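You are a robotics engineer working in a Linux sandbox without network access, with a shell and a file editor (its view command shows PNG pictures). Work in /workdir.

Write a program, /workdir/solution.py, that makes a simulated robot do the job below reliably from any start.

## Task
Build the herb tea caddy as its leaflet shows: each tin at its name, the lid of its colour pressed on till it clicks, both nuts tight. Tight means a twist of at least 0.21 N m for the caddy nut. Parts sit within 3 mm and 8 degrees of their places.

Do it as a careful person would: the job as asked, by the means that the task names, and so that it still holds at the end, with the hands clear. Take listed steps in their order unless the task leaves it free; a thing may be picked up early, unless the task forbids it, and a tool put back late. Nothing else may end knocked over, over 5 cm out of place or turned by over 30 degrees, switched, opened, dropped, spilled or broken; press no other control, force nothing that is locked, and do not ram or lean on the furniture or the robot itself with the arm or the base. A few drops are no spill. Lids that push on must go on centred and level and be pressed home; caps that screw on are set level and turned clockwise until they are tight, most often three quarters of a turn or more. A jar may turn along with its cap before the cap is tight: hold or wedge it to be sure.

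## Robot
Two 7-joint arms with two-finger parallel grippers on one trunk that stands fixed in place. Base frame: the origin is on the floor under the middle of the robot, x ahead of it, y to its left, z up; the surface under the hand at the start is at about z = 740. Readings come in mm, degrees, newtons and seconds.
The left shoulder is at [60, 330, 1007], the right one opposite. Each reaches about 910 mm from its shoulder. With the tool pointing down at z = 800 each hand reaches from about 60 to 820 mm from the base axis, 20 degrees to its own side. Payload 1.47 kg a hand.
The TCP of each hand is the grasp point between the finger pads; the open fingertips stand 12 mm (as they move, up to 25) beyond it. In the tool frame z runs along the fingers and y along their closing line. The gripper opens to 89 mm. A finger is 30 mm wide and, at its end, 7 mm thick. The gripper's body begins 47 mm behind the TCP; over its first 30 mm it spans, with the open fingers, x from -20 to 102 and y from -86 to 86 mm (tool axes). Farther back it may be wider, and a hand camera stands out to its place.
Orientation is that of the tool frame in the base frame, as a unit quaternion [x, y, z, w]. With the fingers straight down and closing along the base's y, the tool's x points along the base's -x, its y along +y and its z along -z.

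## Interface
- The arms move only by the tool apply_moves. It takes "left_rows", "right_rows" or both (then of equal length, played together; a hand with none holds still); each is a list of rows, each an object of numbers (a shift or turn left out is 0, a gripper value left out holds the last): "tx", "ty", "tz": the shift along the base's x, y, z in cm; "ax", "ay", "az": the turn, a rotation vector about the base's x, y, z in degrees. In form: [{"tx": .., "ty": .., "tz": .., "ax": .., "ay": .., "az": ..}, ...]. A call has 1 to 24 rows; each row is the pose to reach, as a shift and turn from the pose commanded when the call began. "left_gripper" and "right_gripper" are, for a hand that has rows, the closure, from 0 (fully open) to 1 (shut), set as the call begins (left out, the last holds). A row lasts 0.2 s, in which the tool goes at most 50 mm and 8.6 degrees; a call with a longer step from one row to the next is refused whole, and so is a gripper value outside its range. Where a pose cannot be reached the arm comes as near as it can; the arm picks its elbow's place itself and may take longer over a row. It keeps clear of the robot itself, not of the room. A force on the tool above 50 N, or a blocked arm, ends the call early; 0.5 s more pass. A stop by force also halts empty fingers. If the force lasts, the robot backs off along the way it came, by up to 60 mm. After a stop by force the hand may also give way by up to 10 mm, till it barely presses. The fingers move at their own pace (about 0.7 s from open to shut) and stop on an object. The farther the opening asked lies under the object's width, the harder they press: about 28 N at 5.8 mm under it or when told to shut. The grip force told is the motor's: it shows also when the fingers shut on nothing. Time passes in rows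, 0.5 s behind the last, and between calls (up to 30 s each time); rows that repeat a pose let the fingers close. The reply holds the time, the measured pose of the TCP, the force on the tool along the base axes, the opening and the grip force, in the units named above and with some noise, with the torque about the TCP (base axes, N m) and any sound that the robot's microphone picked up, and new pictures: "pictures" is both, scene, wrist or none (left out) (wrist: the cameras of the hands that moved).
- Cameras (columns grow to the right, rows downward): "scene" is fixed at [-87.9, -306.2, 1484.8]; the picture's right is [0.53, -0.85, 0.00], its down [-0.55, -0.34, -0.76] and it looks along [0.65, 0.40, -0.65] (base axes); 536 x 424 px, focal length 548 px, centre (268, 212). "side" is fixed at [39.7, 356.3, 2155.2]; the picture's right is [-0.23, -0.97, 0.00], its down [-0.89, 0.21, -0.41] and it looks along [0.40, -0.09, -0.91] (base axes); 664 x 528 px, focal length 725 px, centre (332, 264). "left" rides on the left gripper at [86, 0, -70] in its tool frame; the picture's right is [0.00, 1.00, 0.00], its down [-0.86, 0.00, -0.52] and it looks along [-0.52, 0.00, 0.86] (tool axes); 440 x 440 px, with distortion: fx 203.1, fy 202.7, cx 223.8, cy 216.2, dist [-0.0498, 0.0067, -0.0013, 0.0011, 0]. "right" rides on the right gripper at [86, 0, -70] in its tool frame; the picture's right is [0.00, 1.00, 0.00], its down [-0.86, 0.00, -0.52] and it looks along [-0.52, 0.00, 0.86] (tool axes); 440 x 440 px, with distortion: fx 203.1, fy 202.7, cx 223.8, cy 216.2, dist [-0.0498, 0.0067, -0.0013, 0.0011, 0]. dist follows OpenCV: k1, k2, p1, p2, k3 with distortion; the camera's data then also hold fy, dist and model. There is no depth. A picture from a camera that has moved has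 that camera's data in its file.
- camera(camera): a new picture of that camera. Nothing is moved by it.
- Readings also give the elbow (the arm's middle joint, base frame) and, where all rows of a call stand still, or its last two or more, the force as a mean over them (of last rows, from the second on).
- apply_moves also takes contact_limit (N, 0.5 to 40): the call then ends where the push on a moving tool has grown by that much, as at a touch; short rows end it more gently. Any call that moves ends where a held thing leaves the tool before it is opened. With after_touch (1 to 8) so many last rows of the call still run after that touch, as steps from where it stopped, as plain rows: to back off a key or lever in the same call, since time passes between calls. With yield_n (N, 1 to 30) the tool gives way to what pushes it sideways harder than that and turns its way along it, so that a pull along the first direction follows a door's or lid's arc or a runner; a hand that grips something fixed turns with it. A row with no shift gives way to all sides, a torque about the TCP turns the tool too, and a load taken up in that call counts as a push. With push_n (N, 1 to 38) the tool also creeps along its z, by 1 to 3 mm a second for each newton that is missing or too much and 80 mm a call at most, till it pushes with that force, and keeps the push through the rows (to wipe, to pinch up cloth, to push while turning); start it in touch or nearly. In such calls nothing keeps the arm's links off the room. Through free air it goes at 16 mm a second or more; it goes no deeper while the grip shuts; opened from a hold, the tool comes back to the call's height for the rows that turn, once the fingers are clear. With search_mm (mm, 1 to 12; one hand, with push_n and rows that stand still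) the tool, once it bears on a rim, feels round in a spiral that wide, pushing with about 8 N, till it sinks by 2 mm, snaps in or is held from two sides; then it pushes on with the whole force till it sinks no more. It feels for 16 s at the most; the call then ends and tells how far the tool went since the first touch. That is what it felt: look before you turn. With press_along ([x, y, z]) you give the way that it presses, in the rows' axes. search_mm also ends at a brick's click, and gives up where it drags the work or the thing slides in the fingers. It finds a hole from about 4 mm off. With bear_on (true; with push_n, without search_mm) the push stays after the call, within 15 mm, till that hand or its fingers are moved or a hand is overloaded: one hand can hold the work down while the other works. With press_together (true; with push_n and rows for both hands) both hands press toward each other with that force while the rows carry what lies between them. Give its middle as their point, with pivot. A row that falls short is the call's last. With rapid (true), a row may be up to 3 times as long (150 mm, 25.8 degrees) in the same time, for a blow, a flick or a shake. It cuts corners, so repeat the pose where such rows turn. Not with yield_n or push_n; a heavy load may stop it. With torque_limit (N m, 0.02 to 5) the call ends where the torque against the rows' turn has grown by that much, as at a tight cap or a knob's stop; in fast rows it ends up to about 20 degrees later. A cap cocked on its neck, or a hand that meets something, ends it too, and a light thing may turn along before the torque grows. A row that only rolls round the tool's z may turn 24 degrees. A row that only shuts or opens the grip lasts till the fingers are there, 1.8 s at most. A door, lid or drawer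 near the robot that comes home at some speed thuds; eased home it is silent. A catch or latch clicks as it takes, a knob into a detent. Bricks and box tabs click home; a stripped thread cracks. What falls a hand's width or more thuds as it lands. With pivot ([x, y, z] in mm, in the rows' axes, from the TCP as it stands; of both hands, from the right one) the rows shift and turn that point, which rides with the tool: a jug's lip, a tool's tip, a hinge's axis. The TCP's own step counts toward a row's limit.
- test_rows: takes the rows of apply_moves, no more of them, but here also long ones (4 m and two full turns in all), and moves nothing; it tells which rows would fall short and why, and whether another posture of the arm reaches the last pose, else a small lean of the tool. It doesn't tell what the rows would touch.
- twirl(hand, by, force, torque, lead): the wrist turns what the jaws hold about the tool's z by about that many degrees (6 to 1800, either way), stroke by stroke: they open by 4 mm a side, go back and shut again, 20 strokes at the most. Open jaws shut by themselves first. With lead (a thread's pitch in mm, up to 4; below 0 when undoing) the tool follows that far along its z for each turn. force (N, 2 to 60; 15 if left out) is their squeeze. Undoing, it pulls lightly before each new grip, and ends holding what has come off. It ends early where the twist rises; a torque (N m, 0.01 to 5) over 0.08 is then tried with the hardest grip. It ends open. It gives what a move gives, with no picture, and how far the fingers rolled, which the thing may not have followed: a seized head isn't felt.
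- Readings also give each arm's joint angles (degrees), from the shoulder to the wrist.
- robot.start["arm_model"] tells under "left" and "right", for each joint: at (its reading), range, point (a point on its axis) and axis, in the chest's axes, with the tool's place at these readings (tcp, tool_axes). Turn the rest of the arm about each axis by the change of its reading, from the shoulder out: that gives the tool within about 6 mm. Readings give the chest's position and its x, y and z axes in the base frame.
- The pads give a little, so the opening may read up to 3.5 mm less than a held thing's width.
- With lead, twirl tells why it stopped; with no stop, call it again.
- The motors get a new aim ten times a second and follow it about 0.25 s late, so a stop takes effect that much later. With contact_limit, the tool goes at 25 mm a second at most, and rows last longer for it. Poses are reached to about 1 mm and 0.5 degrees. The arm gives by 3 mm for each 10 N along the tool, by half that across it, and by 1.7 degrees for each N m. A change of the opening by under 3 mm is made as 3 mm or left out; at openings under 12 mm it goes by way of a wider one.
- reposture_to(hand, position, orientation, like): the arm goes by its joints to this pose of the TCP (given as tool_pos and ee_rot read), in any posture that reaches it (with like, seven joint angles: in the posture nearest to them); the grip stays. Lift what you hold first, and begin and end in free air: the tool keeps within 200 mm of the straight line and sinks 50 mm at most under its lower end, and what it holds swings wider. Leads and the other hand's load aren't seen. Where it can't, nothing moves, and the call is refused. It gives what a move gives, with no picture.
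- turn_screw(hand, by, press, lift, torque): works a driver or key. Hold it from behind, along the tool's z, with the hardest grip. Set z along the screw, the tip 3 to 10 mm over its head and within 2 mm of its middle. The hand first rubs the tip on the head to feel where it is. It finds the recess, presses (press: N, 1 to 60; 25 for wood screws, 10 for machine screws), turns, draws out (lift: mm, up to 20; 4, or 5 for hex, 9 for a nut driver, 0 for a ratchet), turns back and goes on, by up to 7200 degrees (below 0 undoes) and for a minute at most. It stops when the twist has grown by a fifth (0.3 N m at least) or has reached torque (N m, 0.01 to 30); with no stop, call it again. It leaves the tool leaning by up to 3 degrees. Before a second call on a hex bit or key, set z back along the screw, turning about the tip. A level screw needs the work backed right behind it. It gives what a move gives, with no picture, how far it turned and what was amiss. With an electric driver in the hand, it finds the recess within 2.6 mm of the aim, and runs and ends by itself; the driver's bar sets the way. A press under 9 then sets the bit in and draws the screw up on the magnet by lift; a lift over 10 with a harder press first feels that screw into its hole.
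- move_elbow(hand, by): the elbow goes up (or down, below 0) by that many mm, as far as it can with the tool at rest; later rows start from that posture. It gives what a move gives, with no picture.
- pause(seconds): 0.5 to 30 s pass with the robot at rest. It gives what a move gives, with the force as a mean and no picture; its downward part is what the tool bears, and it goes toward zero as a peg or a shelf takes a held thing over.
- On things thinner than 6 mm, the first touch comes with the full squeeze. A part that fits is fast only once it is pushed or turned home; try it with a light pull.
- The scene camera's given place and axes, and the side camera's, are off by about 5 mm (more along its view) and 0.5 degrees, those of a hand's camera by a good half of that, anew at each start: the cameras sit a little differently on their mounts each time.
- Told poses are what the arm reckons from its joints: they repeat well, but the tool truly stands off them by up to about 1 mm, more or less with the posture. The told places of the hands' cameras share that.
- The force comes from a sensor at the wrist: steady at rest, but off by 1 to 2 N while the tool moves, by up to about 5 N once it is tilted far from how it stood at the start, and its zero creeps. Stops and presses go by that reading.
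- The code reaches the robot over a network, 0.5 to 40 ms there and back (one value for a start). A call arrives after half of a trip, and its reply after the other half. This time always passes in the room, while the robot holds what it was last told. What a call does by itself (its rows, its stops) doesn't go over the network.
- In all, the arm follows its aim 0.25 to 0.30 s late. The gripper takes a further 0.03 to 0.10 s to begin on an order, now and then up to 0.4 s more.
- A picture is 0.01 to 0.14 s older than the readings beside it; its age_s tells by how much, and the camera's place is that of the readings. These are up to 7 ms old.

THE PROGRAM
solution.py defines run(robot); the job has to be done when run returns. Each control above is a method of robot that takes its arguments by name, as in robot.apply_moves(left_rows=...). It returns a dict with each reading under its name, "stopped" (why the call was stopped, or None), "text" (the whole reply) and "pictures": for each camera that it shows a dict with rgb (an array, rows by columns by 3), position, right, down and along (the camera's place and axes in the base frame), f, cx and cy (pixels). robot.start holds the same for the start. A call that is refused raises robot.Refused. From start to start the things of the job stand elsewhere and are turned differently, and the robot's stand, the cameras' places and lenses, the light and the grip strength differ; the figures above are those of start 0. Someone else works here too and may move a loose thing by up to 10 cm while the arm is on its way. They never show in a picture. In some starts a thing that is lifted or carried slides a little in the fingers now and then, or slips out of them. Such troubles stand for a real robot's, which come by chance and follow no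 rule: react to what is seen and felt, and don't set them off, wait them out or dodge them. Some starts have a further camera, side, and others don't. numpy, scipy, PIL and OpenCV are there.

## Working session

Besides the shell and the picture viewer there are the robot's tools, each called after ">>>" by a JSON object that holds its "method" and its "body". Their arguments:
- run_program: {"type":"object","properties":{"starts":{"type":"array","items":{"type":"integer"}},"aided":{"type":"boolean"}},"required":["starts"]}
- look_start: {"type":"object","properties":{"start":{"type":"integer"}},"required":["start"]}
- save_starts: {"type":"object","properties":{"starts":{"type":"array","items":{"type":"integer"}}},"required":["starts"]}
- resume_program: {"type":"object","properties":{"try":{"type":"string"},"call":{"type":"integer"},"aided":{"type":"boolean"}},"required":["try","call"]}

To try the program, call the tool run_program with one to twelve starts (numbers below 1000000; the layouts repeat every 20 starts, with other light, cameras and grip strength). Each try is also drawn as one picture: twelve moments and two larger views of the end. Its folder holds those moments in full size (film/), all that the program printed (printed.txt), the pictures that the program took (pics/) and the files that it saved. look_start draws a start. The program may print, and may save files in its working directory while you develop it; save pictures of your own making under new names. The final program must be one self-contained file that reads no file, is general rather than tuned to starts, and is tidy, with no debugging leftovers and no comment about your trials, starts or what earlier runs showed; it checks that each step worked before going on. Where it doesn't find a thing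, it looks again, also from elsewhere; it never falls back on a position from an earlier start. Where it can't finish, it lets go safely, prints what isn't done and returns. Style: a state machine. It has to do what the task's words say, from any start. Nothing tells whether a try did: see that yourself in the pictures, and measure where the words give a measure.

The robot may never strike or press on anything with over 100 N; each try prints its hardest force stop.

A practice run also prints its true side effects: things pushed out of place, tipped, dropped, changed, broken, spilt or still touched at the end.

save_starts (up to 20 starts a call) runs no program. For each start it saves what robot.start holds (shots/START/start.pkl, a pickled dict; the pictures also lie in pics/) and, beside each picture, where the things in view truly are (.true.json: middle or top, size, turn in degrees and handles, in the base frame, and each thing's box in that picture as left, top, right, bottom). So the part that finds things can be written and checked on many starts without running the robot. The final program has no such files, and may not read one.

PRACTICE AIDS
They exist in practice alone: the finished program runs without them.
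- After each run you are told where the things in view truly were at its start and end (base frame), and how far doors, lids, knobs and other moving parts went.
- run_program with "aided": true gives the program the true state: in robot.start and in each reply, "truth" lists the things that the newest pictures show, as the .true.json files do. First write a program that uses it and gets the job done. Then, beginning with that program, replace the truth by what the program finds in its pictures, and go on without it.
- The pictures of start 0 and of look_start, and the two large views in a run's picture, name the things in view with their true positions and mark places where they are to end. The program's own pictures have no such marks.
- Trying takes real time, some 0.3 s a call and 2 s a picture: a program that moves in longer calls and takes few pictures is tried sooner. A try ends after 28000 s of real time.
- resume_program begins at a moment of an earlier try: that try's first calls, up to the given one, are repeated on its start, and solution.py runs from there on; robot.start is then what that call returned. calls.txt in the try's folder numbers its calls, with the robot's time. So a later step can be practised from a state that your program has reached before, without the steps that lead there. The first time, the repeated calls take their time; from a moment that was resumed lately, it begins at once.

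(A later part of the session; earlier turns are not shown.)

>>> {"method": "run_program", "body": {"starts": [220,221,223,224,225,227,235,237], "aided": true}}

```text
start 220: the program ran to its end; ended at 2913 s after 1359 calls; force stops 0; side effects: none; picture: runs/045_start220/film.png
truly, at the start (base frame, mm): herb caddy box middle [554.0, 237.0, 774.0], turned 18.0 degrees; long divider middle [547.0, 523.0, 767.0], turned -89.0 degrees; cross divider middle [626.0, 596.0, 767.0], turned -89.0 degrees; cross divider middle [628.0, 452.0, 767.0], turned -89.0 degrees; chamomile tin middle [705.0, -182.0, 779.0], turned -90.0 degrees; mint tin middle [769.0, -91.0, 774.0], turned 3.0 degrees; horchata tin middle [695.0, -31.0, 779.0], turned 87.0 degrees; aniseed tin middle [620.0, -254.0, 770.0], turned -97.0 degrees; guayusa tin middle [623.0, -100.0, 779.0], turned -90.0 degrees; verbena tin middle [608.0, 13.0, 779.0], turned 14.0 degrees; caddy handle middle [751.0, 571.0, 786.0], turned -114.0 degrees; yellow tin lid middle [471.0, -243.0, 753.0], turned -107.0 degrees; green tin lid middle [465.0, -100.0, 756.0], turned -90.0 degrees; pink tin lid middle [465.0, -18.0, 756.0], turned -90.0 degrees; blue tin lid middle [543.0, -182.0, 756.0], turned -90.0 degrees; purple tin lid middle [543.0, -100.0, 756.0], turned -90.0 degrees
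truly, at the end (base frame, mm): herb caddy box middle [553.0, 239.0, 774.0], turned 18.0 degrees; long divider middle [553.0, 239.0, 770.0], turned -162.0 degrees; cross divider middle [525.0, 230.0, 770.0], turned 108.0 degrees; cross divider middle [582.0, 248.0, 770.0], turned 108.0 degrees; chamomile tin middle [489.0, 248.0, 782.0], turned -12.0 degrees; mint tin middle [548.0, 267.0, 782.0], turned 93.0 degrees; horchata tin middle [602.0, 285.0, 782.0], turned 83.0 degrees; aniseed tin middle [505.0, 192.0, 782.0], turned -46.0 degrees; guayusa tin middle [565.0, 211.0, 782.0], turned -118.0 degrees; verbena tin middle [620.0, 229.0, 782.0], turned -36.0 degrees; caddy handle middle [551.0, 70.0, 781.0], turned 180.0 degrees; yellow tin lid middle [489.0, 248.0, 811.0], turned 18.0 degrees; green tin lid middle [548.0, 267.0, 811.0], turned -42.0 degrees; pink tin lid middle [602.0, 285.0, 811.0], turned -131.0 degrees; blue tin lid middle [767.0, 185.0, 747.0], turned 93.0 degrees; purple tin lid middle [565.0, 211.0, 811.0], turned 3.0 degrees
                                                                                                                                                                                                                                                                                                                                                                                                                                                                                                                                                                                                                                                                                                                                                                                                                                                                                                                                                                                                                                                                                                                                                                                                                                                                                                                                                                               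                                                                                                                                               
J [174.6  67.4 149.7 162.2 165.8 100.8 160.6] rss 519 MB
SUMMARY calls 1359 pics 292 clock 2913 cpu 609 searches 22; skipped ['blue lid', 'handle']; miss ['cross divider/near', 'handle/near', 'handle/near']; not done []; troubles ['DROP', 'first cross divider/carry: dropped', 'DROP', 'pink tin/carry: dropped', 'DROP', 'orange tin/carry: dropped', 'purple tin/lift: the purple tin left the fingers', 'DROP', 'purple tin/carry: dropped', 'DROP', 'orange lid/carry: dropped', 'orange lid/pick: the fingers shut to 56 mm', 'DROP', 'blue lid/carry: dropped', 'blue lid/locate: it does not show clearly', 'blue lid/locate: it does not show clearly', 'blue lid/locate: it does not show clearly', 'blue lid/locate: it does not show clearly', 'handle/lift: the handle left the fingers', 'DROP', 'handle/carry: dropped', 'handle/hold_out: the handle left the fingers', 'handle/insert: it does not go in', 'DROP', 'first nut/carry: dropped', 'first nut/lift: the first nut left the fingers', 'first nut/locate: it does not show clearly']

start 221: the program ran to its end; ended at 2003 s after 1065 calls; force stops 0; side effects: none; picture: runs/045_start221/film.png
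truly, at the start (base frame, mm): herb caddy box middle [559.0, 239.0, 774.0], turned -166.0 degrees; long divider middle [537.0, 510.0, 767.0], turned -88.0 degrees; cross divider middle [615.0, 585.0, 767.0], turned -88.0 degrees; cross divider middle [620.0, 441.0, 767.0], turned -88.0 degrees; chamomile tin middle [730.0, -195.0, 779.0], turned -49.0 degrees; mint tin middle [783.0, -93.0, 770.0], turned 167.0 degrees; horchata tin middle [688.0, -40.0, 779.0], turned -163.0 degrees; aniseed tin middle [642.0, -215.0, 779.0], turned -60.0 degrees; guayusa tin middle [623.0, -100.0, 779.0], turned -90.0 degrees; verbena tin middle [623.0, -18.0, 779.0], turned -90.0 degrees; caddy handle middle [702.0, 517.0, 790.0], turned -88.0 degrees; yellow tin lid middle [465.0, -243.0, 753.0], turned -74.0 degrees; green tin lid middle [465.0, -100.0, 756.0], turned -90.0 degrees; pink tin lid middle [465.0, -18.0, 756.0], turned -90.0 degrees; blue tin lid middle [544.0, -257.0, 747.0], turned 5.0 degrees; purple tin lid middle [543.0, -100.0, 756.0], turned -90.0 degrees
truly, at the end (base frame, mm): herb caddy box middle [557.0, 241.0, 774.0], turned -166.0 degrees; long divider middle [558.0, 241.0, 770.0], turned -166.0 degrees; cross divider middle [529.0, 234.0, 770.0], turned -76.0 degrees; cross divider middle [587.0, 248.0, 770.0], turned 104.0 degrees; chamomile tin middle [623.0, 225.0, 782.0], turned 25.0 degrees; mint tin middle [565.0, 213.0, 782.0], turned -119.0 degrees; horchata tin middle [507.0, 196.0, 782.0], turned -98.0 degrees; aniseed tin middle [610.0, 283.0, 782.0], turned -32.0 degrees; guayusa tin middle [552.0, 270.0, 782.0], turned -94.0 degrees; verbena tin middle [493.0, 255.0, 782.0], turned -113.0 degrees; caddy handle middle [558.0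, 241.0, 831.0], turned -166.0 degrees; yellow tin lid middle [623.0, 225.0, 811.0], turned 73.0 degrees; green tin lid middle [565.0, 213.0, 811.0], turned 18.0 degrees; pink tin lid middle [507.0, 196.0, 811.0], turned -12.0 degrees; blue tin lid middle [610.0, 283.0, 811.0], turned 111.0 degrees; purple tin lid middle [552.0, 270.0, 811.0], turned -136.0 degrees
                                                                                                                                                                                                                                                                                                                                                                                                                                                                                                                                                                                                                                                                                                                                                                                                                                                                                                                                                                                                                                                                                                                                                                                                                                                                                                                                                                                                                                                                                                                                                                                                                                                                                                                                                                                                                                                                                                                                                                                                
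J [174.2  90.2 149.5 161.7 130.4  93.6 162.3] rss 438 MB
SUMMARY calls 1065 pics 203 clock 2003 cpu 328 searches 8; skipped None; miss ['blue lid/near']; not done []; troubles ['DROP', 'first cross divider/carry: dropped', 'DROP', 'second cross divider/carry: dropped', 'DROP', 'pink tin/carry: dropped', 'DROP', 'orange tin/carry: dropped', 'DROP', 'pink lid/carry: dropped', 'pink lid/insert: it does not go in', 'DROP', 'green lid/carry: dropped', 'blue lid/aim: the blue lid left the fingers', 'blue lid/pick: the fingers shut to 62 mm', 'DROP', 'second nut/carry: dropped']

start 223: the program ran to its end; ended at 2381 s after 1098 calls; force stops 0; side effects: caddy tin2 on the floor; picture: runs/045_start223/film.png
truly, at the start (base frame, mm): herb caddy box middle [557.0, 243.0, 774.0], turned 169.0 degrees; long divider middle [530.0, 509.0, 767.0], turned -91.0 degrees; cross divider middle [611.0, 580.0, 767.0], turned -91.0 degrees; cross divider middle [609.0, 436.0, 767.0], turned -91.0 degrees; chamomile tin middle [767.0, -189.0, 774.0], turned -6.0 degrees; mint tin middle [762.0, -96.0, 775.0], turned -127.0 degrees; horchata tin middle [728.0, 16.0, 779.0], turned 92.0 degrees; aniseed tin middle [623.0, -160.0, 779.0], turned 176.0 degrees; guayusa tin middle [623.0, -100.0, 779.0], turned -90.0 degrees; verbena tin middle [623.0, -18.0, 779.0], turned -90.0 degrees; caddy handle middle [722.0, 578.0, 781.0], turned 114.0 degrees; yellow tin lid middle [410.0, -222.0, 752.0], turned 58.0 degrees; green tin lid middle [465.0, -131.0, 756.0], turned 22.0 degrees; pink tin lid middle [465.0, -18.0, 756.0], turned -90.0 degrees; blue tin lid middle [546.0, -226.0, 756.0], turned 155.0 degrees; purple tin lid middle [543.0, -100.0, 756.0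], turned -90.0 degrees
truly, at the end (base frame, mm): herb caddy box middle [557.0, 245.0, 774.0], turned 170.0 degrees; long divider middle [558.0, 245.0, 770.0], turned 170.0 degrees; cross divider middle [528.0, 250.0, 770.0], turned -100.0 degrees; cross divider middle [587.0, 239.0, 770.0], turned -100.0 degrees; chamomile tin middle [613.0, 205.0, 782.0], turned 56.0 degrees; mint tin middle [554.0, 215.0, 782.0], turned -63.0 degrees; horchata tin middle [-258.0, -483.0, 23.0], turned 158.0 degrees; aniseed tin middle [624.0, 262.0, 782.0], turned -179.0 degrees; guayusa tin middle [566.0, 275.0, 782.0], turned -64.0 degrees; verbena tin middle [505.0, 285.0, 782.0], turned -70.0 degrees; caddy handle middle [558.0, 245.0, 831.0], turned 169.0 degrees; yellow tin lid middle [613.0, 205.0, 811.0], turned -21.0 degrees; green tin lid middle [554.0, 215.0, 811.0], turned 86.0 degrees; pink tin lid middle [465.0, -18.0, 756.0], turned -90.0 degrees; blue tin lid middle [624.0, 262.0, 811.0], turned 78.0 degrees; purple tin lid middle [566.0, 275.0, 811.0], turned 6.0 degrees
                                                                                                                                                                                                                                                                                                                                                                                                                                                                                                                                                                                                                                                                                                                                                                                                                                                                                                                                                                                                                                                                                                                                                                                                                                                                                                                                                   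  
J [174.3  89.1 149.3 181.4 175.1 110.1 174.3] rss 512 MB
SUMMARY calls 1098 pics 217 clock 2381 cpu 540 searches 23; skipped ['pink tin', 'first nut']; miss ['pink tin/near', 'blue lid/near', 'handle/near', 'handle/near']; not done []; troubles ['DROP', 'long divider/carry: dropped', 'DROP', 'first cross divider/carry: dropped', 'DROP', 'pink tin/carry: dropped', 'pink tin/search: stopped in row 13 (right hand): the arm was blocked (arm near the robo', 'pink tin/search: apply_moves was refused: row 1 steps farther than a row can; nothing m', 'pink tin/search: apply_moves was refused: row 1 steps farther than a row can; nothing m', 'pink tin/search: apply_moves was refused: row 1 steps farther than a row can; nothing m', 'DROP', 'green tin/carry: dropped', 'DROP', 'purple tin/carry: dropped', 'DROP', 'yellow lid/carry: dropped', 'DROP', 'blue lid/carry: dropped', 'blue lid/pick: the fingers met something on the way down', 'handle/locate: it is not where it was', 'DROP', 'first nut/carry: dropped', 'first nut/drag: it is not where it was', 'first nut/locate: there is no way to take it', 'first nut/locate: there is no way to take it', 'first nut/locate: there is no way to take it']

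start 224: the program ran to its end; ended at 2346 s after 1049 calls; force stops 0; side effects: caddy nut1 on the floor; picture: runs/045_start224/film.png
truly, at the start (base frame, mm): herb caddy box middle [553.0, 211.0, 774.0], turned 171.0 degrees; long divider middle [539.0, 565.0, 767.0], turned -92.0 degrees; cross divider middle [621.0, 634.0, 767.0], turned -92.0 degrees; cross divider middle [617.0, 490.0, 767.0], turned -92.0 degrees; chamomile tin middle [705.0, -132.0, 779.0], turned -90.0 degrees; mint tin middle [779.0, -67.0, 770.0], turned -38.0 degrees; horchata tin middle [705.0, 32.0, 779.0], turned -90.0 degrees; aniseed tin middle [623.0, -132.0, 779.0], turned -90.0 degrees; guayusa tin middle [623.0, -50.0, 779.0], turned -90.0 degrees; verbena tin middle [627.0, 55.0, 779.0], turned 92.0 degrees; caddy handle middle [713.0, 624.0, 786.0], turned -75.0 degrees; yellow tin lid middle [421.0, -200.0, 751.0], turned -127.0 degrees; green tin lid middle [465.0, -50.0, 756.0], turned -90.0 degrees; pink tin lid middle [465.0, 32.0, 756.0], turned -90.0 degrees; blue tin lid middle [545.0, -165.0, 756.0], turned -143.0 degrees; purple tin lid middle [545.0, -75.0, 756.0], turned -24.0 degrees
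truly, at the end (base frame, mm): herb caddy box middle [553.0, 212.0, 774.0], turned 172.0 degrees; long divider middle [553.0, 212.0, 770.0], turned 172.0 degrees; cross divider middle [523.0, 216.0, 770.0], turned 82.0 degrees; cross divider middle [582.0, 208.0, 770.0], turned 82.0 degrees; chamomile tin middle [611.0, 174.0, 782.0], turned -76.0 degrees; mint tin middle [549.0, 182.0, 782.0], turned -1.0 degrees; horchata tin middle [489.0, 190.0, 782.0], turned 4.0 degrees; aniseed tin middle [617.0, 233.0, 782.0], turned -174.0 degrees; guayusa tin middle [558.0, 241.0, 782.0], turned -116.0 degrees; verbena tin middle [498.0, 249.0, 782.0], turned 24.0 degrees; caddy handle middle [553.0, 212.0, 831.0], turned 172.0 degrees; yellow tin lid middle [611.0, 174.0, 811.0], turned 88.0 degrees; green tin lid middle [549.0, 182.0, 811.0], turned -83.0 degrees; pink tin lid middle [489.0, 190.0, 811.0], turned -129.0 degrees; blue tin lid middle [617.0, 233.0, 811.0], turned -30.0 degrees; purple tin lid middle [558.0, 241.0, 811.0], turned -55.0 degrees
                                                                                                                                                                                                                                                                                                                                                                                                                                                                                                                                                                                                                                                                                                                                                                                                                                                                                                                                                                                                                                                                                                                                                                                                                                                                                                                                                                              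                                                                                                                                                                                                                                                                                                                                                                                       
J [175.3  88.7 150.  161.7  98.1 109.6 168. ] rss 475 MB
SUMMARY calls 1049 pics 226 clock 2346 cpu 587 searches 20; skipped ['first nut']; miss ['cross divider/near', 'blue lid/near', 'blue lid/near']; not done []; troubles ['DROP', 'long divider/carry: dropped', 'DROP', 'second cross divider/carry: dropped', 'DROP', 'pink tin/carry: dropped', 'DROP', 'blue tin/carry: dropped', 'DROP', 'yellow lid/carry: dropped', 'DROP', 'purple lid/carry: dropped', 'DROP', 'blue lid/carry: dropped', 'DROP', 'handle/carry: dropped', 'DROP', 'first nut/carry: dropped', 'first nut/pick: the fingers shut to 0 mm', 'first nut/locate: there is no way to take it', 'first nut/locate: there is no way to take it', 'first nut/locate: there is no way to take it', 'second nut/pick: it is not between the fingers']

start 225: the program ran to its end; ended at 1111 s after 626 calls; force stops 0; side effects: caddy lid2 on the floor; picture: runs/045_start225/film.png
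truly, at the start (base frame, mm): herb caddy box middle [575.0, 186.0, 774.0], turned 153.0 degrees; long divider middle [533.0, 510.0, 767.0], turned -90.0 degrees; cross divider middle [613.0, 581.0, 767.0], turned -90.0 degrees; cross divider middle [612.0, 437.0, 767.0], turned -90.0 degrees; chamomile tin middle [786.0, -178.0, 763.0], turned -84.0 degrees; mint tin middle [737.0, -103.0, 779.0], turned -134.0 degrees; horchata tin middle [705.0, -18.0, 779.0], turned -90.0 degrees; aniseed tin middle [623.0, -213.0, 779.0], turned -91.0 degrees; guayusa tin middle [623.0, -100.0, 779.0], turned -90.0 degrees; verbena tin middle [638.0, -5.0, 779.0], turned -60.0 degrees; caddy handle middle [698.0, 509.0, 790.0], turned -90.0 degrees; yellow tin lid middle [425.0, -243.0, 752.0], turned -64.0 degrees; green tin lid middle [465.0, -100.0, 756.0], turned -90.0 degrees; pink tin lid middle [465.0, -18.0, 756.0], turned -90.0 degrees; blue tin lid middle [553.0, -218.0, 756.0], turned -104.0 degrees; purple tin lid middle [543.0, -100.0, 756.0], turned -90.0 degrees
truly, at the end (base frame, mm): herb caddy box middle [575.0, 186.0, 774.0], turned 153.0 degrees; long divider middle [575.0, 186.0, 770.0], turned 153.0 degrees; cross divider middle [548.0, 199.0, 770.0], turned -117.0 degrees; cross divider middle [602.0, 172.0, 770.0], turned -117.0 degrees; chamomile tin middle [616.0, 132.0, 782.0], turned -96.0 degrees; mint tin middle [558.0, 160.0, 782.0], turned -102.0 degrees; horchata tin middle [511.0, 186.0, 782.0], turned -43.0 degrees; aniseed tin middle [643.0, 186.0, 782.0], turned -29.0 degrees; guayusa tin middle [589.0, 212.0, 782.0], turned -132.0 degrees; verbena tin middle [536.0, 241.0, 782.0], turned 19.0 degrees; caddy handle middle [698.0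, 509.0, 790.0], turned -90.0 degrees; yellow tin lid middle [425.0, -243.0, 752.0], turned -64.0 degrees; green tin lid middle [465.0, -100.0, 756.0], turned -90.0 degrees; pink tin lid middle [-279.0, 161.0, 7.0], turned -58.0 degrees; blue tin lid middle [553.0, -218.0, 756.0], turned -104.0 degrees; purple tin lid middle [543.0, -100.0, 756.0], turned -90.0 degrees
 farther than a row can; nothing ', 'green lid/locate: apply_moves was refused: row 10 steps farther than a row can; nothing ', 'yellow lid/locate: apply_moves was refused: row 10 steps farther than a row can; nothing ', 'yellow lid/locate: apply_moves was refused: row 10 steps farther than a row can; nothing ', 'yellow lid/locate: apply_moves was refused: row 10 steps farther than a row can; nothing ', 'yellow lid/locate: apply_moves was refused: row 10 steps farther than a row can; nothing ', 'yellow lid/locate: apply_moves was refused: row 10 steps farther than a row can; nothing ', 'orange lid/locate: apply_moves was refused: row 10 steps farther than a row can; nothing ', 'orange lid/locate: apply_moves was refused: row 10 steps farther than a row can; nothing ', 'orange lid/locate: apply_moves was refused: row 10 steps farther than a row can; nothing ', 'orange lid/locate: apply_moves was refused: row 10 steps farther than a row can; nothing ', 'orange lid/locate: apply_moves was refused: row 10 steps farther than a row can; nothing ', 'purple lid/locate: apply_moves was refused: row 10 steps farther than a row can; nothing ', 'purple lid/locate: apply_moves was refused: row 10 steps farther than a row can; nothing ', 'purple lid/locate: apply_moves was refused: row 10 steps farther than a row can; nothing ', 'purple lid/locate: apply_moves was refused: row 10 steps farther than a row can; nothing ',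 'purple lid/locate: apply_moves was refused: row 10 steps farther than a row can; nothing ', 'blue lid/locate: the left arm fell short', 'blue lid/locate: the left arm fell short', 'blue lid/locate: the left arm fell short', 'blue lid/locate: the left arm fell short', 'blue lid/locate: the left arm fell short', 'handle/locate: the left arm fell short', 'handle/locate: the left arm fell short', 'handle/locate: the left arm fell short', 'handle/locate: the left arm fell short', 'handle/locate: the left arm fell short', 'first nut/locate: the left arm fell short', 'first nut/locate: the left arm fell short', 'first nut/locate: the left arm fell short', 'first nut/locate: the left arm fell short', 'first nut/locate: the left arm fell short', 'second nut/locate: the left arm fell short', 'second nut/locate: the left arm fell short', 'second nut/locate: the left arm fell short', 'second nut/locate: the left arm fell short', 'second nut/locate: the left arm fell short', 'second nut/finish: the left arm fell short', 'second nut/finish: the left arm fell short']

start 227: the program ran to its end; ended at 1830 s after 919 calls; force stops 0; side effects: caddy tin0 on the floor; picture: runs/045_start227/film.png
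truly, at the start (base frame, mm): herb caddy box middle [623.0, 293.0, 774.0], turned -89.0 degrees; long divider middle [586.0, 608.0, 767.0], turned -92.0 degrees; cross divider middle [669.0, 677.0, 767.0], turned -92.0 degrees; cross divider middle [663.0, 533.0, 767.0], turned -92.0 degrees; chamomile tin middle [757.0, -92.0, 779.0], turned 96.0 degrees; mint tin middle [818.0, 4.0, 770.0], turned 64.0 degrees; horchata tin middle [775.0, 100.0, 779.0], turned -81.0 degrees; aniseed tin middle [673.0, -82.0, 779.0], turned -90.0 degrees; guayusa tin middle [673.0, 0.0, 779.0], turned -90.0 degrees; verbena tin middle [695.0, 80.0, 779.0], turned 166.0 degrees; caddy handle middle [716.0, 630.0, 790.0], turned 94.0 degrees; yellow tin lid middle [509.0, -71.0, 756.0], turned 160.0 degrees; green tin lid middle [515.0, 0.0, 756.0], turned -90.0 degrees; pink tin lid middle [515.0, 82.0, 756.0], turned -90.0 degrees; blue tin lid middle [551.0, -164.0, 747.0], turned 97.0 degrees; purple tin lid middle [593.0, 0.0, 756.0], turned -90.0 degrees
truly, at the end (base frame, mm): herb caddy box middle [621.0, 292.0, 774.0], turned -89.0 degrees; long divider middle [621.0, 293.0, 770.0], turned 91.0 degrees; cross divider middle [620.0, 322.0, 770.0], turned -179.0 degrees; cross divider middle [622.0, 263.0, 770.0], turned -179.0 degrees; chamomile tin middle [468.0, 765.0, 30.0], turned -142.0 degrees; mint tin middle [653.0, 293.0, 782.0], turned -19.0 degrees; horchata tin middle [654.0, 233.0, 782.0], turned -79.0 degrees; aniseed tin middle [590.0, 352.0, 782.0], turned 43.0 degrees; guayusa tin middle [592.0, 291.0, 782.0], turned -105.0 degrees; verbena tin middle [595.0, 231.0, 782.0], turned -10.0 degrees; caddy handle middle [622.0, 292.0, 831.0], turned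 -89.0 degrees; yellow tin lid middle [509.0, -71.0, 756.0], turned 160.0 degrees; green tin lid middle [653.0, 293.0, 811.0], turned -89.0 degrees; pink tin lid middle [654.0, 233.0, 811.0], turned -89.0 degrees; blue tin lid middle [590.0, 352.0, 811.0], turned -127.0 degrees; purple tin lid middle [592.0, 291.0, 811.0], turned -45.0 degrees
                                                                                                                                                                                                                                                                                                                                                                                                                                                                                                                                                                                                                                                                                                                                                                                                                                                                                                                                                                                                                                                                                                                                                                                                                                                                                                                                                                                                                                                                                                                                                                                                                                                                                                                                                                                                                                                                                                                        
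J [173.8  67.5 149.1 161.7  97.9  93.7 171.7] rss 434 MB
SUMMARY calls 919 pics 170 clock 1830 cpu 337 searches 9; skipped ['yellow tin']; miss ['yellow tin/near', 'yellow tin/near', 'yellow tin/near', 'yellow tin/near']; not done []; troubles ['DROP', 'first cross divider/carry: dropped', 'DROP', 'green tin/carry: dropped', 'yellow tin/aim: the yellow tin left the fingers', 'DROP', 'yellow tin/carry: dropped', 'yellow tin/locate: there is no way to take it', 'yellow tin/locate: there is no way to take it', 'yellow tin/locate: there is no way to take it', 'DROP', 'orange tin/carry: dropped', 'orange tin/lift: the orange tin left the fingers']

start 235: the program ran to its end; ended at 1869 s after 1001 calls; force stops 0; side effects: none; picture: runs/045_start235/film.png
truly, at the start (base frame, mm): herb caddy box middle [559.0, 102.0, 774.0], turned 74.0 degrees; long divider middle [540.0, 410.0, 767.0], turned -90.0 degrees; cross divider middle [620.0, 482.0, 767.0], turned -90.0 degrees; cross divider middle [620.0, 338.0, 767.0], turned -90.0 degrees; chamomile tin middle [704.0, -280.0, 779.0], turned -90.0 degrees; mint tin middle [704.0, -198.0, 779.0], turned -90.0 degrees; horchata tin middle [703.0, -116.0, 779.0], turned -90.0 degrees; aniseed tin middle [622.0, -281.0, 779.0], turned -90.0 degrees; guayusa tin middle [622.0, -199.0, 779.0], turned -90.0 degrees; verbena tin middle [621.0, -117.0, 779.0], turned -90.0 degrees; caddy handle middle [715.0, 513.0, 786.0], turned -109.0 degrees; yellow tin lid middle [448.0, -347.0, 752.0], turned 61.0 degrees; green tin lid middle [464.0, -199.0, 756.0], turned -90.0 degrees; pink tin lid middle [463.0, -117.0, 756.0], turned -90.0 degrees; blue tin lid middle [552.0, -355.0, 747.0], turned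 111.0 degrees; purple tin lid middle [542.0, -199.0, 756.0], turned -90.0 degrees
truly, at the end (base frame, mm): herb caddy box middle [555.0, 104.0, 774.0], turned 75.0 degrees; long divider middle [555.0, 104.0, 770.0], turned 75.0 degrees; cross divider middle [548.0, 75.0, 770.0], turned 165.0 degrees; cross divider middle [563.0, 133.0, 770.0], turned 165.0 degrees; chamomile tin middle [510.0, 54.0, 782.0], turned -119.0 degrees; mint tin middle [526.0, 112.0, 782.0], turned -133.0 degrees; horchata tin middle [542.0, 170.0, 782.0], turned 96.0 degrees; aniseed tin middle [569.0, 38.0, 782.0], turned 15.0 degrees; guayusa tin middle [584.0, 97.0, 782.0], turned -30.0 degrees; verbena tin middle [600.0, 154.0, 782.0], turned -60.0 degrees; caddy handle middle [555.0, 104.0, 831.0], turned -105.0 degrees; yellow tin lid middle [510.0, 54.0, 811.0], turned 167.0 degrees; green tin lid middle [526.0, 112.0, 811.0], turned -165.0 degrees; pink tin lid middle [542.0, 170.0, 811.0], turned -149.0 degrees; blue tin lid middle [569.0, 38.0, 811.0], turned -39.0 degrees; purple tin lid middle [584.0, 97.0, 811.0], turned -14.0 degrees
                                                                                                                                                                                                                                                                                                                                                                                                                                                                                                                                                                                                                                                                                                                                                                                                                                                                                                                                                                                                                                                                                                                                                                                                                                                                                             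                                                                                                                                                                                                                                                                                                                                                                                                                                                                                                                                                                                                                                                                                                                                                                                                                                                                                                                                                                                                                          
J [172.8  67.7 148.5 160.8 175.6 108.9 174.8] rss 438 MB
SUMMARY calls 1001 pics 182 clock 1869 cpu 212 searches 6; skipped None; miss None; not done []; troubles ['DROP', 'pink tin/carry: dropped', 'DROP', 'handle/carry: dropped', 'DROP', 'first nut/carry: dropped']

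start 237: the program ran to its end; ended at 1797 s after 890 calls; force stops 0; side effects: none; picture: runs/045_start237/film.png
truly, at the start (base frame, mm): herb caddy box middle [521.0, 200.0, 774.0], turned -124.0 degrees; long divider middle [540.0, 510.0, 767.0], turned -90.0 degrees; cross divider middle [620.0, 582.0, 767.0], turned -90.0 degrees; cross divider middle [620.0, 438.0, 767.0], turned -90.0 degrees; chamomile tin middle [736.0, -187.0, 779.0], turned -25.0 degrees; mint tin middle [730.0, -77.0, 779.0], turned -99.0 degrees; horchata tin middle [713.0, 13.0, 779.0], turned 156.0 degrees; aniseed tin middle [633.0, -169.0, 779.0], turned 46.0 degrees; guayusa tin middle [610.0, -83.0, 779.0], turned 165.0 degrees; verbena tin middle [623.0, -18.0, 779.0], turned -90.0 degrees; caddy handle middle [697.0, 593.0, 786.0], turned 73.0 degrees; yellow tin lid middle [423.0, -256.0, 747.0], turned -5.0 degrees; green tin lid middle [465.0, -100.0, 756.0], turned -90.0 degrees; pink tin lid middle [471.0, -6.0, 756.0], turned 110.0 degrees; blue tin lid middle [538.0, -241.0, 753.0], turned -18.0 degrees; purple tin lid middle [543.0, -100.0, 756.0], turned -90.0 degrees
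truly, at the end (base frame, mm): herb caddy box middle [518.0, 201.0, 774.0], turned -122.0 degrees; long divider middle [519.0, 201.0, 770.0], turned -122.0 degrees; cross divider middle [503.0, 176.0, 770.0], turned 148.0 degrees; cross divider middle [535.0, 226.0, 770.0], turned 148.0 degrees; chamomile tin middle [576.0, 236.0, 782.0], turned 66.0 degrees; mint tin middle [544.0, 184.0, 782.0], turned 0.0 degrees; horchata tin middle [512.0, 135.0, 782.0], turned 157.0 degrees; aniseed tin middle [525.0, 268.0, 782.0], turned -167.0 degrees; guayusa tin middle [493.0, 217.0, 782.0], turned -152.0 degrees; verbena tin middle [460.0, 168.0, 782.0], turned -98.0 degrees; caddy handle middle [518.0, 200.0, 831.0], turned 58.0 degrees; yellow tin lid middle [576.0, 236.0, 811.0], turned -80.0 degrees; green tin lid middle [544.0, 184.0, 811.0], turned 99.0 degrees; pink tin lid middle [512.0, 135.0, 811.0], turned 106.0 degrees; blue tin lid middle [525.0, 268.0, 811.0], turned -124.0 degrees; purple tin lid middle [493.0, 217.0, 811.0], turned 73.0 degrees
                                                                                                                                                                                                                                                                                                                                                                                                                                                                                                                                                                                                                                                                                                                                                                                                                                                                                                                                                                                                                                                                                                                                                                                                                                                                                                                                                                           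                                                                                                                                                                                                                                                                                                                                                                                                                                                                                                                                                             
J [174.   60.8 157.5 161.9  49.5  93.1 119.2] rss 457 MB
SUMMARY calls 890 pics 188 clock 1797 cpu 397 searches 13; skipped ['first nut']; miss ['orange tin/near']; not done []; troubles ['long divider/lift: the long divider left the fingers', 'yellow tin/pick: it is not between the fingers', 'DROP', 'orange tin/carry: dropped', 'DROP', 'green lid/carry: dropped', 'DROP', 'yellow lid/carry: dropped', 'first nut/lift: the first nut left the fingers', 'DROP', 'first nut/carry: dropped', 'first nut/locate: there is no way to take it', 'first nut/pick: it is not between the fingers', 'first nut/locate: there is no way to take it']
```

```bash
cd /workdir && cat lg; grep -n "DROPPING pink tin" -A60 runs/045_start223/printed.txt | cut -c1-260 | head -100
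```

```text
#!/bin/bash
# lg RUN PATTERN [N] [occurrence]
f=$(ls -d /workdir/runs/$1*|head -1)/printed.txt
grep -v '^ *$' $f | sed -e "s/'contact_limit': /cl/; s/'[a-z]*_gripper': /gr/; s/stopped in row/row/; s/(left hand): //; s/(right hand): //; s/^ *//; s/(call.*clock/(t/; s/, cpu.*)/)/" | cut -c1-${W:-200} | awk -v p="$2" -v k=${4:-1} '$0~p{c++} c>=k' | head -${3:-40}
353:   DROPPING pink tin [9.7 70.0 123.6|32.4/4.7]
354-      #207 l n2 {'left_gripper': 0.33} -> [533.5 175.8 919.4|21.4/3.4] F[0.1, -0.6, -0.1] T0.01 g59.7/0 
355-      #208 l n2 {'left_gripper': 1.0} -> [533.3 176.0 919.3|21.4/3.4] F[-0.1, -0.3, 0.1] T0.00 g0.0/22 heard: thud, thud
356-  !!TROUBLE dropped
357-pink tin: dropped
358-  RECOVER: pink tin  (call 208, pic 45, clock 425, cpu 123)
359-      #209 l n2 {'left_gripper': 0.91} -> [533.3 176.0 919.3|21.4/3.4] F[-0.2, -0.3, 0.0] T0.00 g8.1/0 
360-      #210 l n2  -> [533.3 176.0 919.3|21.4/3.4] F[-0.2, -0.4, 0.1] T0.00 g8.1/0 
361-  SEARCH: pink tin  (call 210, pic 45, clock 427, cpu 123)
362-      #211 l n22 {'left_gripper': 0.0} -> [500.9 136.5 960.3|-128.2/0.3] F[-0.2, 0.0, 0.0] T0.00 g88.8/0 
363-      #212 l n1 {'left_gripper': 0.0} -> [501.1 136.9 960.1|-128.0/0.2] F[-0.2, 0.0, 0.0] T0.00 g88.8/0 
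364-      #214 l n17 {'left_gripper': 0.0} -> [579.6 160.3 959.9|-17.9/0.0] F[-0.6, -0.3, 0.1] T0.01 g88.8/0 
365-      #216 l n17 {'left_gripper': 0.0} -> [530.6 225.8 959.8|91.9/0.1] F[-0.3, -0.2, 0.0] T-0.01 g88.8/0 
366-    refit box v48(3) ok e0.98 c0.62 d[-0.2  0.1 -0. ] r[-0.  0. -0.] -> [556.9 243.3 789.7|169.0/0.0]
367-        true box d[-0.1  0.3  0.7] yaw0.0
368-    find pink tin NONE 28s
369-        NEAR true pink tin at box [ 662.1  867.9 -766.7] tilt 90 yaw 158 NEARMISS
370-        oracle [-243.4 -456.8 23.1|-30.2/86.2] e0.34 c0.50
371-  SEARCH: pink tin  (call 217, pic 48, clock 441, cpu 151)
372-      #218 l n11  -> [299.7 520.8 1059.1|38.3/0.2] F[0.1, -0.5, -0.1] T0.01 g88.8/0 
373-      #219 r n0 {'hand': 'right', 'by': 300} -> [300.6 -519.6 1059.5|-38.1/0.3] F[0.4, -0.7, 0.1] T0.02 g52.8/0 right hand out of reach, approached as far as the arm can: row 1 J[-174.   41.  149.  131.  -20.   86.   21.]
374-      #220 r n0 {'hand': 'right', 'position': [579.9, -330.0, 1006.9], 'like': [0, 20, 0, 95, 0, 65, 0], 'orientation': [1.0, -6.123233995736766e-17, 0.0, 0.0]} -> [579.8 -330.6 1006.9|-0.3/0.3] F[0.5, -0.8, 0.1] T0.02 g52.8/0  J[  8.   8.  -8. 100.   1.  
375-      #221 r n22 {'right_gripper': 0.0} -> [194.8 -376.0 983.4|-65.8/0.3] F[0.5, -0.2, 0.2] T0.02 g88.8/0 right hand out of reach, approached as far as the arm can: row 12 (row 12: the arm would meet the robot's body; short by 4.0 mm and 1.0 degrees)|stops
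376-  !!TROUBLE stopped in row 13 (right hand): the arm was blocked (arm near the robot's body); the commanded pose is now the measured one
377-pink tin: stopped in row 13 (right hand): the arm was blocked (arm near the robot's body); the commanded pose is now the measured one
378-  RECOVER: pink tin  (call 221, pic 48, clock 480, cpu 151)
379-      #222 r n2  -> [195.1 -376.0 983.7|-65.7/0.3] F[0.3, -0.3, 0.2] T0.02 g88.8/0 stops so far: 1
380-  SEARCH: pink tin  (call 222, pic 48, clock 481, cpu 151)
381-      #223 r n6  -> [300.6 -520.5 1060.3|-38.2/0.3] F[0.4, -0.5, -0.2] T0.02 g88.8/0 stops so far: 1
382-      #224 r n0 {'hand': 'right', 'by': 300} -> [300.2 -519.8 1060.5|-38.2/0.3] F[0.4, -0.4, 0.0] T0.02 g88.8/0 right hand out of reach, approached as far as the arm can: row 1|stops so far: 1
383-      #225 r n0 {'hand': 'right', 'position': [579.9, -330.0, 1006.9], 'like': [0, 20, 0, 95, 0, 65, 0], 'orientation': [1.0, -6.123233995736766e-17, 0.0, 0.0]} -> [580.1 -330.1 1006.2|-0.1/0.3] F[0.4, -0.7, -0.3] T0.01 g88.8/0 stops so far: 1 J[  9.   9. 
384-      #226 r n22 {'right_gripper': 0.0} -> [162.0 -380.5 983.8|-77.2/0.4] F[0.7, -0.6, 0.0] T0.02 g88.8/0 right hand out of reach, approached as far as the arm can: row 13 (row 13: the arm would meet the robot's body; short by 9.0 mm and 3.0 degrees)|stops
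385-  !!TROUBLE apply_moves was refused: row 1 steps farther than a row can; nothing moved
386-pink tin: apply_moves was refused: row 1 steps farther than a row can; nothing moved
387-  RECOVER: pink tin  (call 227, pic 48, clock 490, cpu 151)
388-      #228 r n2  -> [161.7 -380.3 983.8|-77.1/0.3] F[0.6, -0.5, 0.1] T0.02 g88.8/0 stops so far: 1
389-  SEARCH: pink tin  (call 228, pic 48, clock 491, cpu 151)
390-      #229 r n7  -> [300.0 -520.6 1059.8|-38.2/0.1] F[0.3, -0.6, 0.3] T0.02 g88.8/0 stops so far: 1
391-      #230 r n0 {'hand': 'right', 'by': 300} -> [300.2 -520.0 1060.1|-38.3/0.1] F[0.2, -0.7, 0.0] T0.02 g88.8/0 right hand out of reach, approached as far as the arm can: row 1|stops so far: 1
392-      #231 r n0 {'hand': 'right', 'position': [579.9, -330.0, 1006.9], 'like': [0, 20, 0, 95, 0, 65, 0], 'orientation': [1.0, -6.123233995736766e-17, 0.0, 0.0]} -> [579.8 -329.0 1006.0|-0.2/0.1] F[0.6, -0.2, 0.1] T0.02 g88.8/0 stops so far: 1 J[  9.   9.  
393-      #232 r n22 {'right_gripper': 0.0} -> [162.0 -380.5 984.3|-77.0/0.3] F[0.3, -0.5, 0.3] T0.03 g88.8/0 right hand out of reach, approached as far as the arm can: row 13 (row 13: the arm would meet the robot's body; short by 9.0 mm and 3.0 degrees)|stops
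394-  !!TROUBLE apply_moves was refused: row 1 steps farther than a row can; nothing moved
395-pink tin: apply_moves was refused: row 1 steps farther than a row can; nothing moved
396-  RECOVER: pink tin  (call 233, pic 48, clock 500, cpu 151)
397-      #234 r n2  -> [162.0 -380.6 984.6|-76.9/0.2] F[0.3, -0.6, 0.1] T0.02 g88.8/0 stops so far: 1
398-  SEARCH: pink tin  (call 234, pic 48, clock 501, cpu 151)
399-      #235 r n7  -> [300.3 -520.7 1059.1|-38.4/0.3] F[0.3, -0.5, -0.3] T0.03 g88.8/0 stops so far: 1
400-      #236 r n0 {'hand': 'right', 'by': 300} -> [300.1 -520.6 1058.8|-38.5/0.3] F[0.6, -0.6, 0.2] T0.02 g88.8/0 right hand out of reach, approached as far as the arm can: row 1|stops so far: 1
401-      #237 r n0 {'hand': 'right', 'position': [579.9, -330.0, 1006.9], 'like': [0, 20, 0, 95, 0, 65, 0], 'orientation': [1.0, -6.123233995736766e-17, 0.0, 0.0]} -> [579.9 -331.5 1006.8|0.0/0.2] F[0.5, -0.4, 0.0] T0.01 g88.8/0 stops so far: 1 J[  8.   8.  -
402-      #238 r n22 {'right_gripper': 0.0} -> [162.5 -379.6 983.8|-76.9/0.3] F[0.4, -0.7, 0.1] T0.02 g88.8/0 right hand out of reach, approached as far as the arm can: row 13 (row 13: the arm would meet the robot's body; short by 9.0 mm and 3.0 degrees)|stops
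403-  !!TROUBLE apply_moves was refused: row 1 steps farther than a row can; nothing moved
404-pink tin: apply_moves was refused: row 1 steps farther than a row can; nothing moved
405-  GIVE_UP: pink tin  (call 239, pic 48, clock 512, cpu 151)
406-      #240 r n2 {'right_gripper': 0.0} -> [162.4 -379.6 983.9|-77.1/0.2] F[0.3, -0.6, 0.1] T0.03 g88.8/0 stops so far: 1
407-      #241 r n7  -> [162.7 -380.2 1053.7|-77.1/0.2] F[0.5, -0.6, 0.0] T0.02 g88.8/0 stops so far: 1
408-  FINISH: pink tin  (call 241, pic 48, clock 515, cpu 151)
409-  CHOOSE: pink tin  (call 241, pic 48, clock 515, cpu 151)
410-  LOCATE: green tin  (call 241, pic 48, clock 515, cpu 151)
411-    plan green tin right tool [761.0 -97.5 794.2|14.0/8.5] tw176 slack14 pitch24 gap66 spot [555.6 86.3 800.0|-135.0/0.0] 0.5s
412-      #242 r n7  -> [300.1 -520.3 1059.6|-38.4/0.4] F[0.3, -0.5, 0.0] T0.02 g88.8/0 stops so far: 1
413-      #243 r n0 {'hand': 'right', 'by': 300} -> [299.9 -520.1 1059.5|-38.5/0.4] F[0.5, -0.5, 0.1] T0.02 g88.8/0 right hand out of reach, approached as far as the arm can: row 1|stops so far: 1
```

```bash
cd /workdir && grep -n "DROPPING pink lid" -A70 runs/045_start225/printed.txt | cut -c1-240 | head -90
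```

```text
830:   DROPPING pink lid [63.8 35.3 72.6|-45.0/9.7]
831-      #445 l n2 {'left_gripper': 0.29} -> [502.1 181.4 873.1|-71.6/9.9] F[0.2, -0.9, 0.2] T0.01 g62.4/0 
832-      #446 l n2 {'left_gripper': 1.0} -> [502.1 181.4 873.1|-71.6/9.9] F[0.1, -0.9, 0.5] T0.00 g0.0/23 heard: thud, thud
833-  !!TROUBLE dropped
834-pink lid: dropped
835-  RECOVER: pink lid  (call 446, pic 104, clock 919, cpu 229)
836-      #447 l n2 {'left_gripper': 0.91} -> [502.1 181.4 873.1|-71.6/9.9] F[-0.2, -0.7, 0.5] T-0.01 g8.0/0 
837-      #448 l n2  -> [501.5 179.1 887.2|-71.6/9.9] F[-0.1, -1.0, 0.5] T0.00 g8.0/0 
838-  SEARCH: pink lid  (call 448, pic 104, clock 921, cpu 229)
839-      #449 l n10 {'left_gripper': 0.0} -> [470.7 145.2 959.6|-128.3/0.2] F[0.2, -0.9, 0.3] T0.00 g88.4/0 
840-      #451 l n17 {'left_gripper': 0.0} -> [549.5 168.9 960.1|-18.3/0.3] F[-0.1, -1.0, 0.5] T-0.01 g88.4/0 
841-      #453 l n17 {'left_gripper': 0.0} -> [500.0 234.1 959.5|91.9/0.2] F[0.4, -1.1, 0.7] T-0.01 g88.4/0 
842-    refit box v107(3) ok e0.94 c0.81 d[ 0.1  0.2 -0. ] r[ 0. -0. -0.] -> [575.0 186.2 789.7|153.3/0.0]
843-        true box d[-0.   0.2  0.7] yaw0.3
844-    find pink lid e0.45 c0.43 [507.6 185.1 820.0|153.3/0.0] 33s
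845-        NEAR true pink lid at box [ 751.8  405.8 -782.7] tilt 0 yaw -58 NEARMISS
846-        oracle [-279.2 161.5 14.1|-0.0/1.9] e0.81 c0.85
847-  SEARCH: pink lid  (call 454, pic 107, clock 932, cpu 263)
848-      #455 l n22 {'left_gripper': 0.0} -> [114.1 222.7 959.8|-61.2/0.2] F[0.5, -0.6, 0.7] T0.00 g88.4/0 
849-      #456 l n22 {'left_gripper': 0.0} -> [-141.0 215.4 960.1|145.1/0.1] F[0.7, -0.8, 0.6] T-0.02 g88.4/0 
850-      #457 l n8 {'left_gripper': 0.0} -> [-284.3 211.5 959.3|96.2/0.3] F[0.5, -0.9, 0.6] T-0.01 g88.4/0 
851-  !!TROUBLE apply_moves was refused: row 10 steps farther than a row can; nothing moved
852-pink lid: apply_moves was refused: row 10 steps farther than a row can; nothing moved
853-  RECOVER: pink lid  (call 459, pic 108, clock 974, cpu 263)
854-      #460 l n2  -> [-284.1 211.3 959.4|96.3/0.3] F[0.4, -1.0, 0.9] T-0.01 g88.4/0 
855-  SEARCH: pink lid  (call 460, pic 108, clock 975, cpu 263)
856-  !!TROUBLE apply_moves was refused: row 10 steps farther than a row can; nothing moved
857-pink lid: apply_moves was refused: row 10 steps farther than a row can; nothing moved
858-  RECOVER: pink lid  (call 461, pic 108, clock 975, cpu 263)
859-      #462 l n2  -> [-284.1 211.3 959.3|96.3/0.3] F[0.5, -1.0, 0.8] T0.00 g88.4/0 
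860-  SEARCH: pink lid  (call 462, pic 108, clock 976, cpu 263)
861-  !!TROUBLE apply_moves was refused: row 10 steps farther than a row can; nothing moved
862-pink lid: apply_moves was refused: row 10 steps farther than a row can; nothing moved
863-  RECOVER: pink lid  (call 463, pic 108, clock 976, cpu 263)
864-      #464 l n2  -> [-284.1 211.3 959.3|96.3/0.3] F[0.3, -0.7, 0.8] T-0.01 g88.4/0 
865-  SEARCH: pink lid  (call 464, pic 108, clock 977, cpu 263)
866-  !!TROUBLE apply_moves was refused: row 10 steps farther than a row can; nothing moved
867-pink lid: apply_moves was refused: row 10 steps farther than a row can; nothing moved
868-  GIVE_UP: pink lid  (call 465, pic 108, clock 977, cpu 263)
869-      #466 l n2 {'left_gripper': 0.0} -> [-284.1 211.3 959.3|96.3/0.3] F[0.4, -0.8, 0.5] T-0.01 g88.4/0 
870-      #467 l n7  -> [-284.3 211.7 1030.4|96.3/0.3] F[0.3, -0.7, 0.8] T-0.01 g88.4/0 
871-  FINISH: pink lid  (call 467, pic 108, clock 980, cpu 263)
872-  CHOOSE: pink lid  (call 467, pic 108, clock 980, cpu 263)
873-  LOCATE: green lid  (call 467, pic 108, clock 980, cpu 263)
874-    plan green lid left tool [465.6 -99.2 775.2|-30.1/0.7] tw197 slack128 pitch0 gap69 spot None 0.2s
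875-  !!TROUBLE apply_moves was refused: row 10 steps farther than a row can; nothing moved
876-green lid: apply_moves was refused: row 10 steps farther than a row can; nothing moved
877-  RECOVER: green lid  (call 468, pic 108, clock 980, cpu 264)
878-      #469 l n2  -> [-284.3 211.8 1030.2|96.3/0.3] F[0.2, -0.5, 0.6] T-0.01 g88.4/0 
879-  CHOOSE: green lid  (call 469, pic 108, clock 982, cpu 264)
880-  LOCATE: green lid  (call 469, pic 108, clock 982, cpu 264)
881-    plan green lid left tool [465.6 -99.2 775.2|-30.1/0.7] tw197 slack128 pitch0 gap69 spot None 0.2s
882-  !!TROUBLE apply_moves was refused: row 10 steps farther than a row can; nothing moved
883-green lid: apply_moves was refused: row 10 steps farther than a row can; nothing moved
884-  RECOVER: green lid  (call 470, pic 108, clock 982, cpu 264)
885-      #471 l n2  -> [-284.3 211.8 1030.2|96.3/0.3] F[0.1, -0.7, 0.8] T-0.01 g88.4/0 
886-  CHOOSE: green lid  (call 471, pic 108, clock 983, cpu 264)
887-  LOCATE: green lid  (call 471, pic 108, clock 983, cpu 264)
888-    plan green lid left tool [465.6 -99.2 775.2|-30.1/0.7] tw197 slack128 pitch0 gap69 spot None 0.2s
889-  !!TROUBLE apply_moves was refused: row 10 steps farther than a row can; nothing moved
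890-green lid: apply_moves was refused: row 10 steps farther than a row can; nothing moved
891-  RECOVER: green lid  (call 472, pic 108, clock 983, cpu 264)
892-      #473 l n2  -> [-284.3 211.8 1030.2|96.3/0.3] F[0.2, -0.7, 1.0] T-0.01 g88.4/0 
893-  CHOOSE: green lid  (call 473, pic 108, clock 984, cpu 264)
894-  LOCATE: green lid  (call 473, pic 108, clock 984, cpu 264)
895-    plan green lid left tool [465.6 -99.2 775.2|-30.1/0.7] tw197 slack128 pitch0 gap69 spot None 0.2s
896-  !!TROUBLE apply_moves was refused: row 10 steps farther than a row can; nothing moved
897-green lid: apply_moves was refused: row 10 steps farther than a row can; nothing moved
898-  RECOVER: green lid  (call 474, pic 108, clock 984, cpu 264)
899-      #475 l n2  -> [-284.3 211.8 1030.2|96.3/0.3] F[0.5, -0.8, 0.8] T-0.01 g88.4/0 
900-  CHOOSE: green lid  (call 475, pic 108, clock 985, cpu 264)
```

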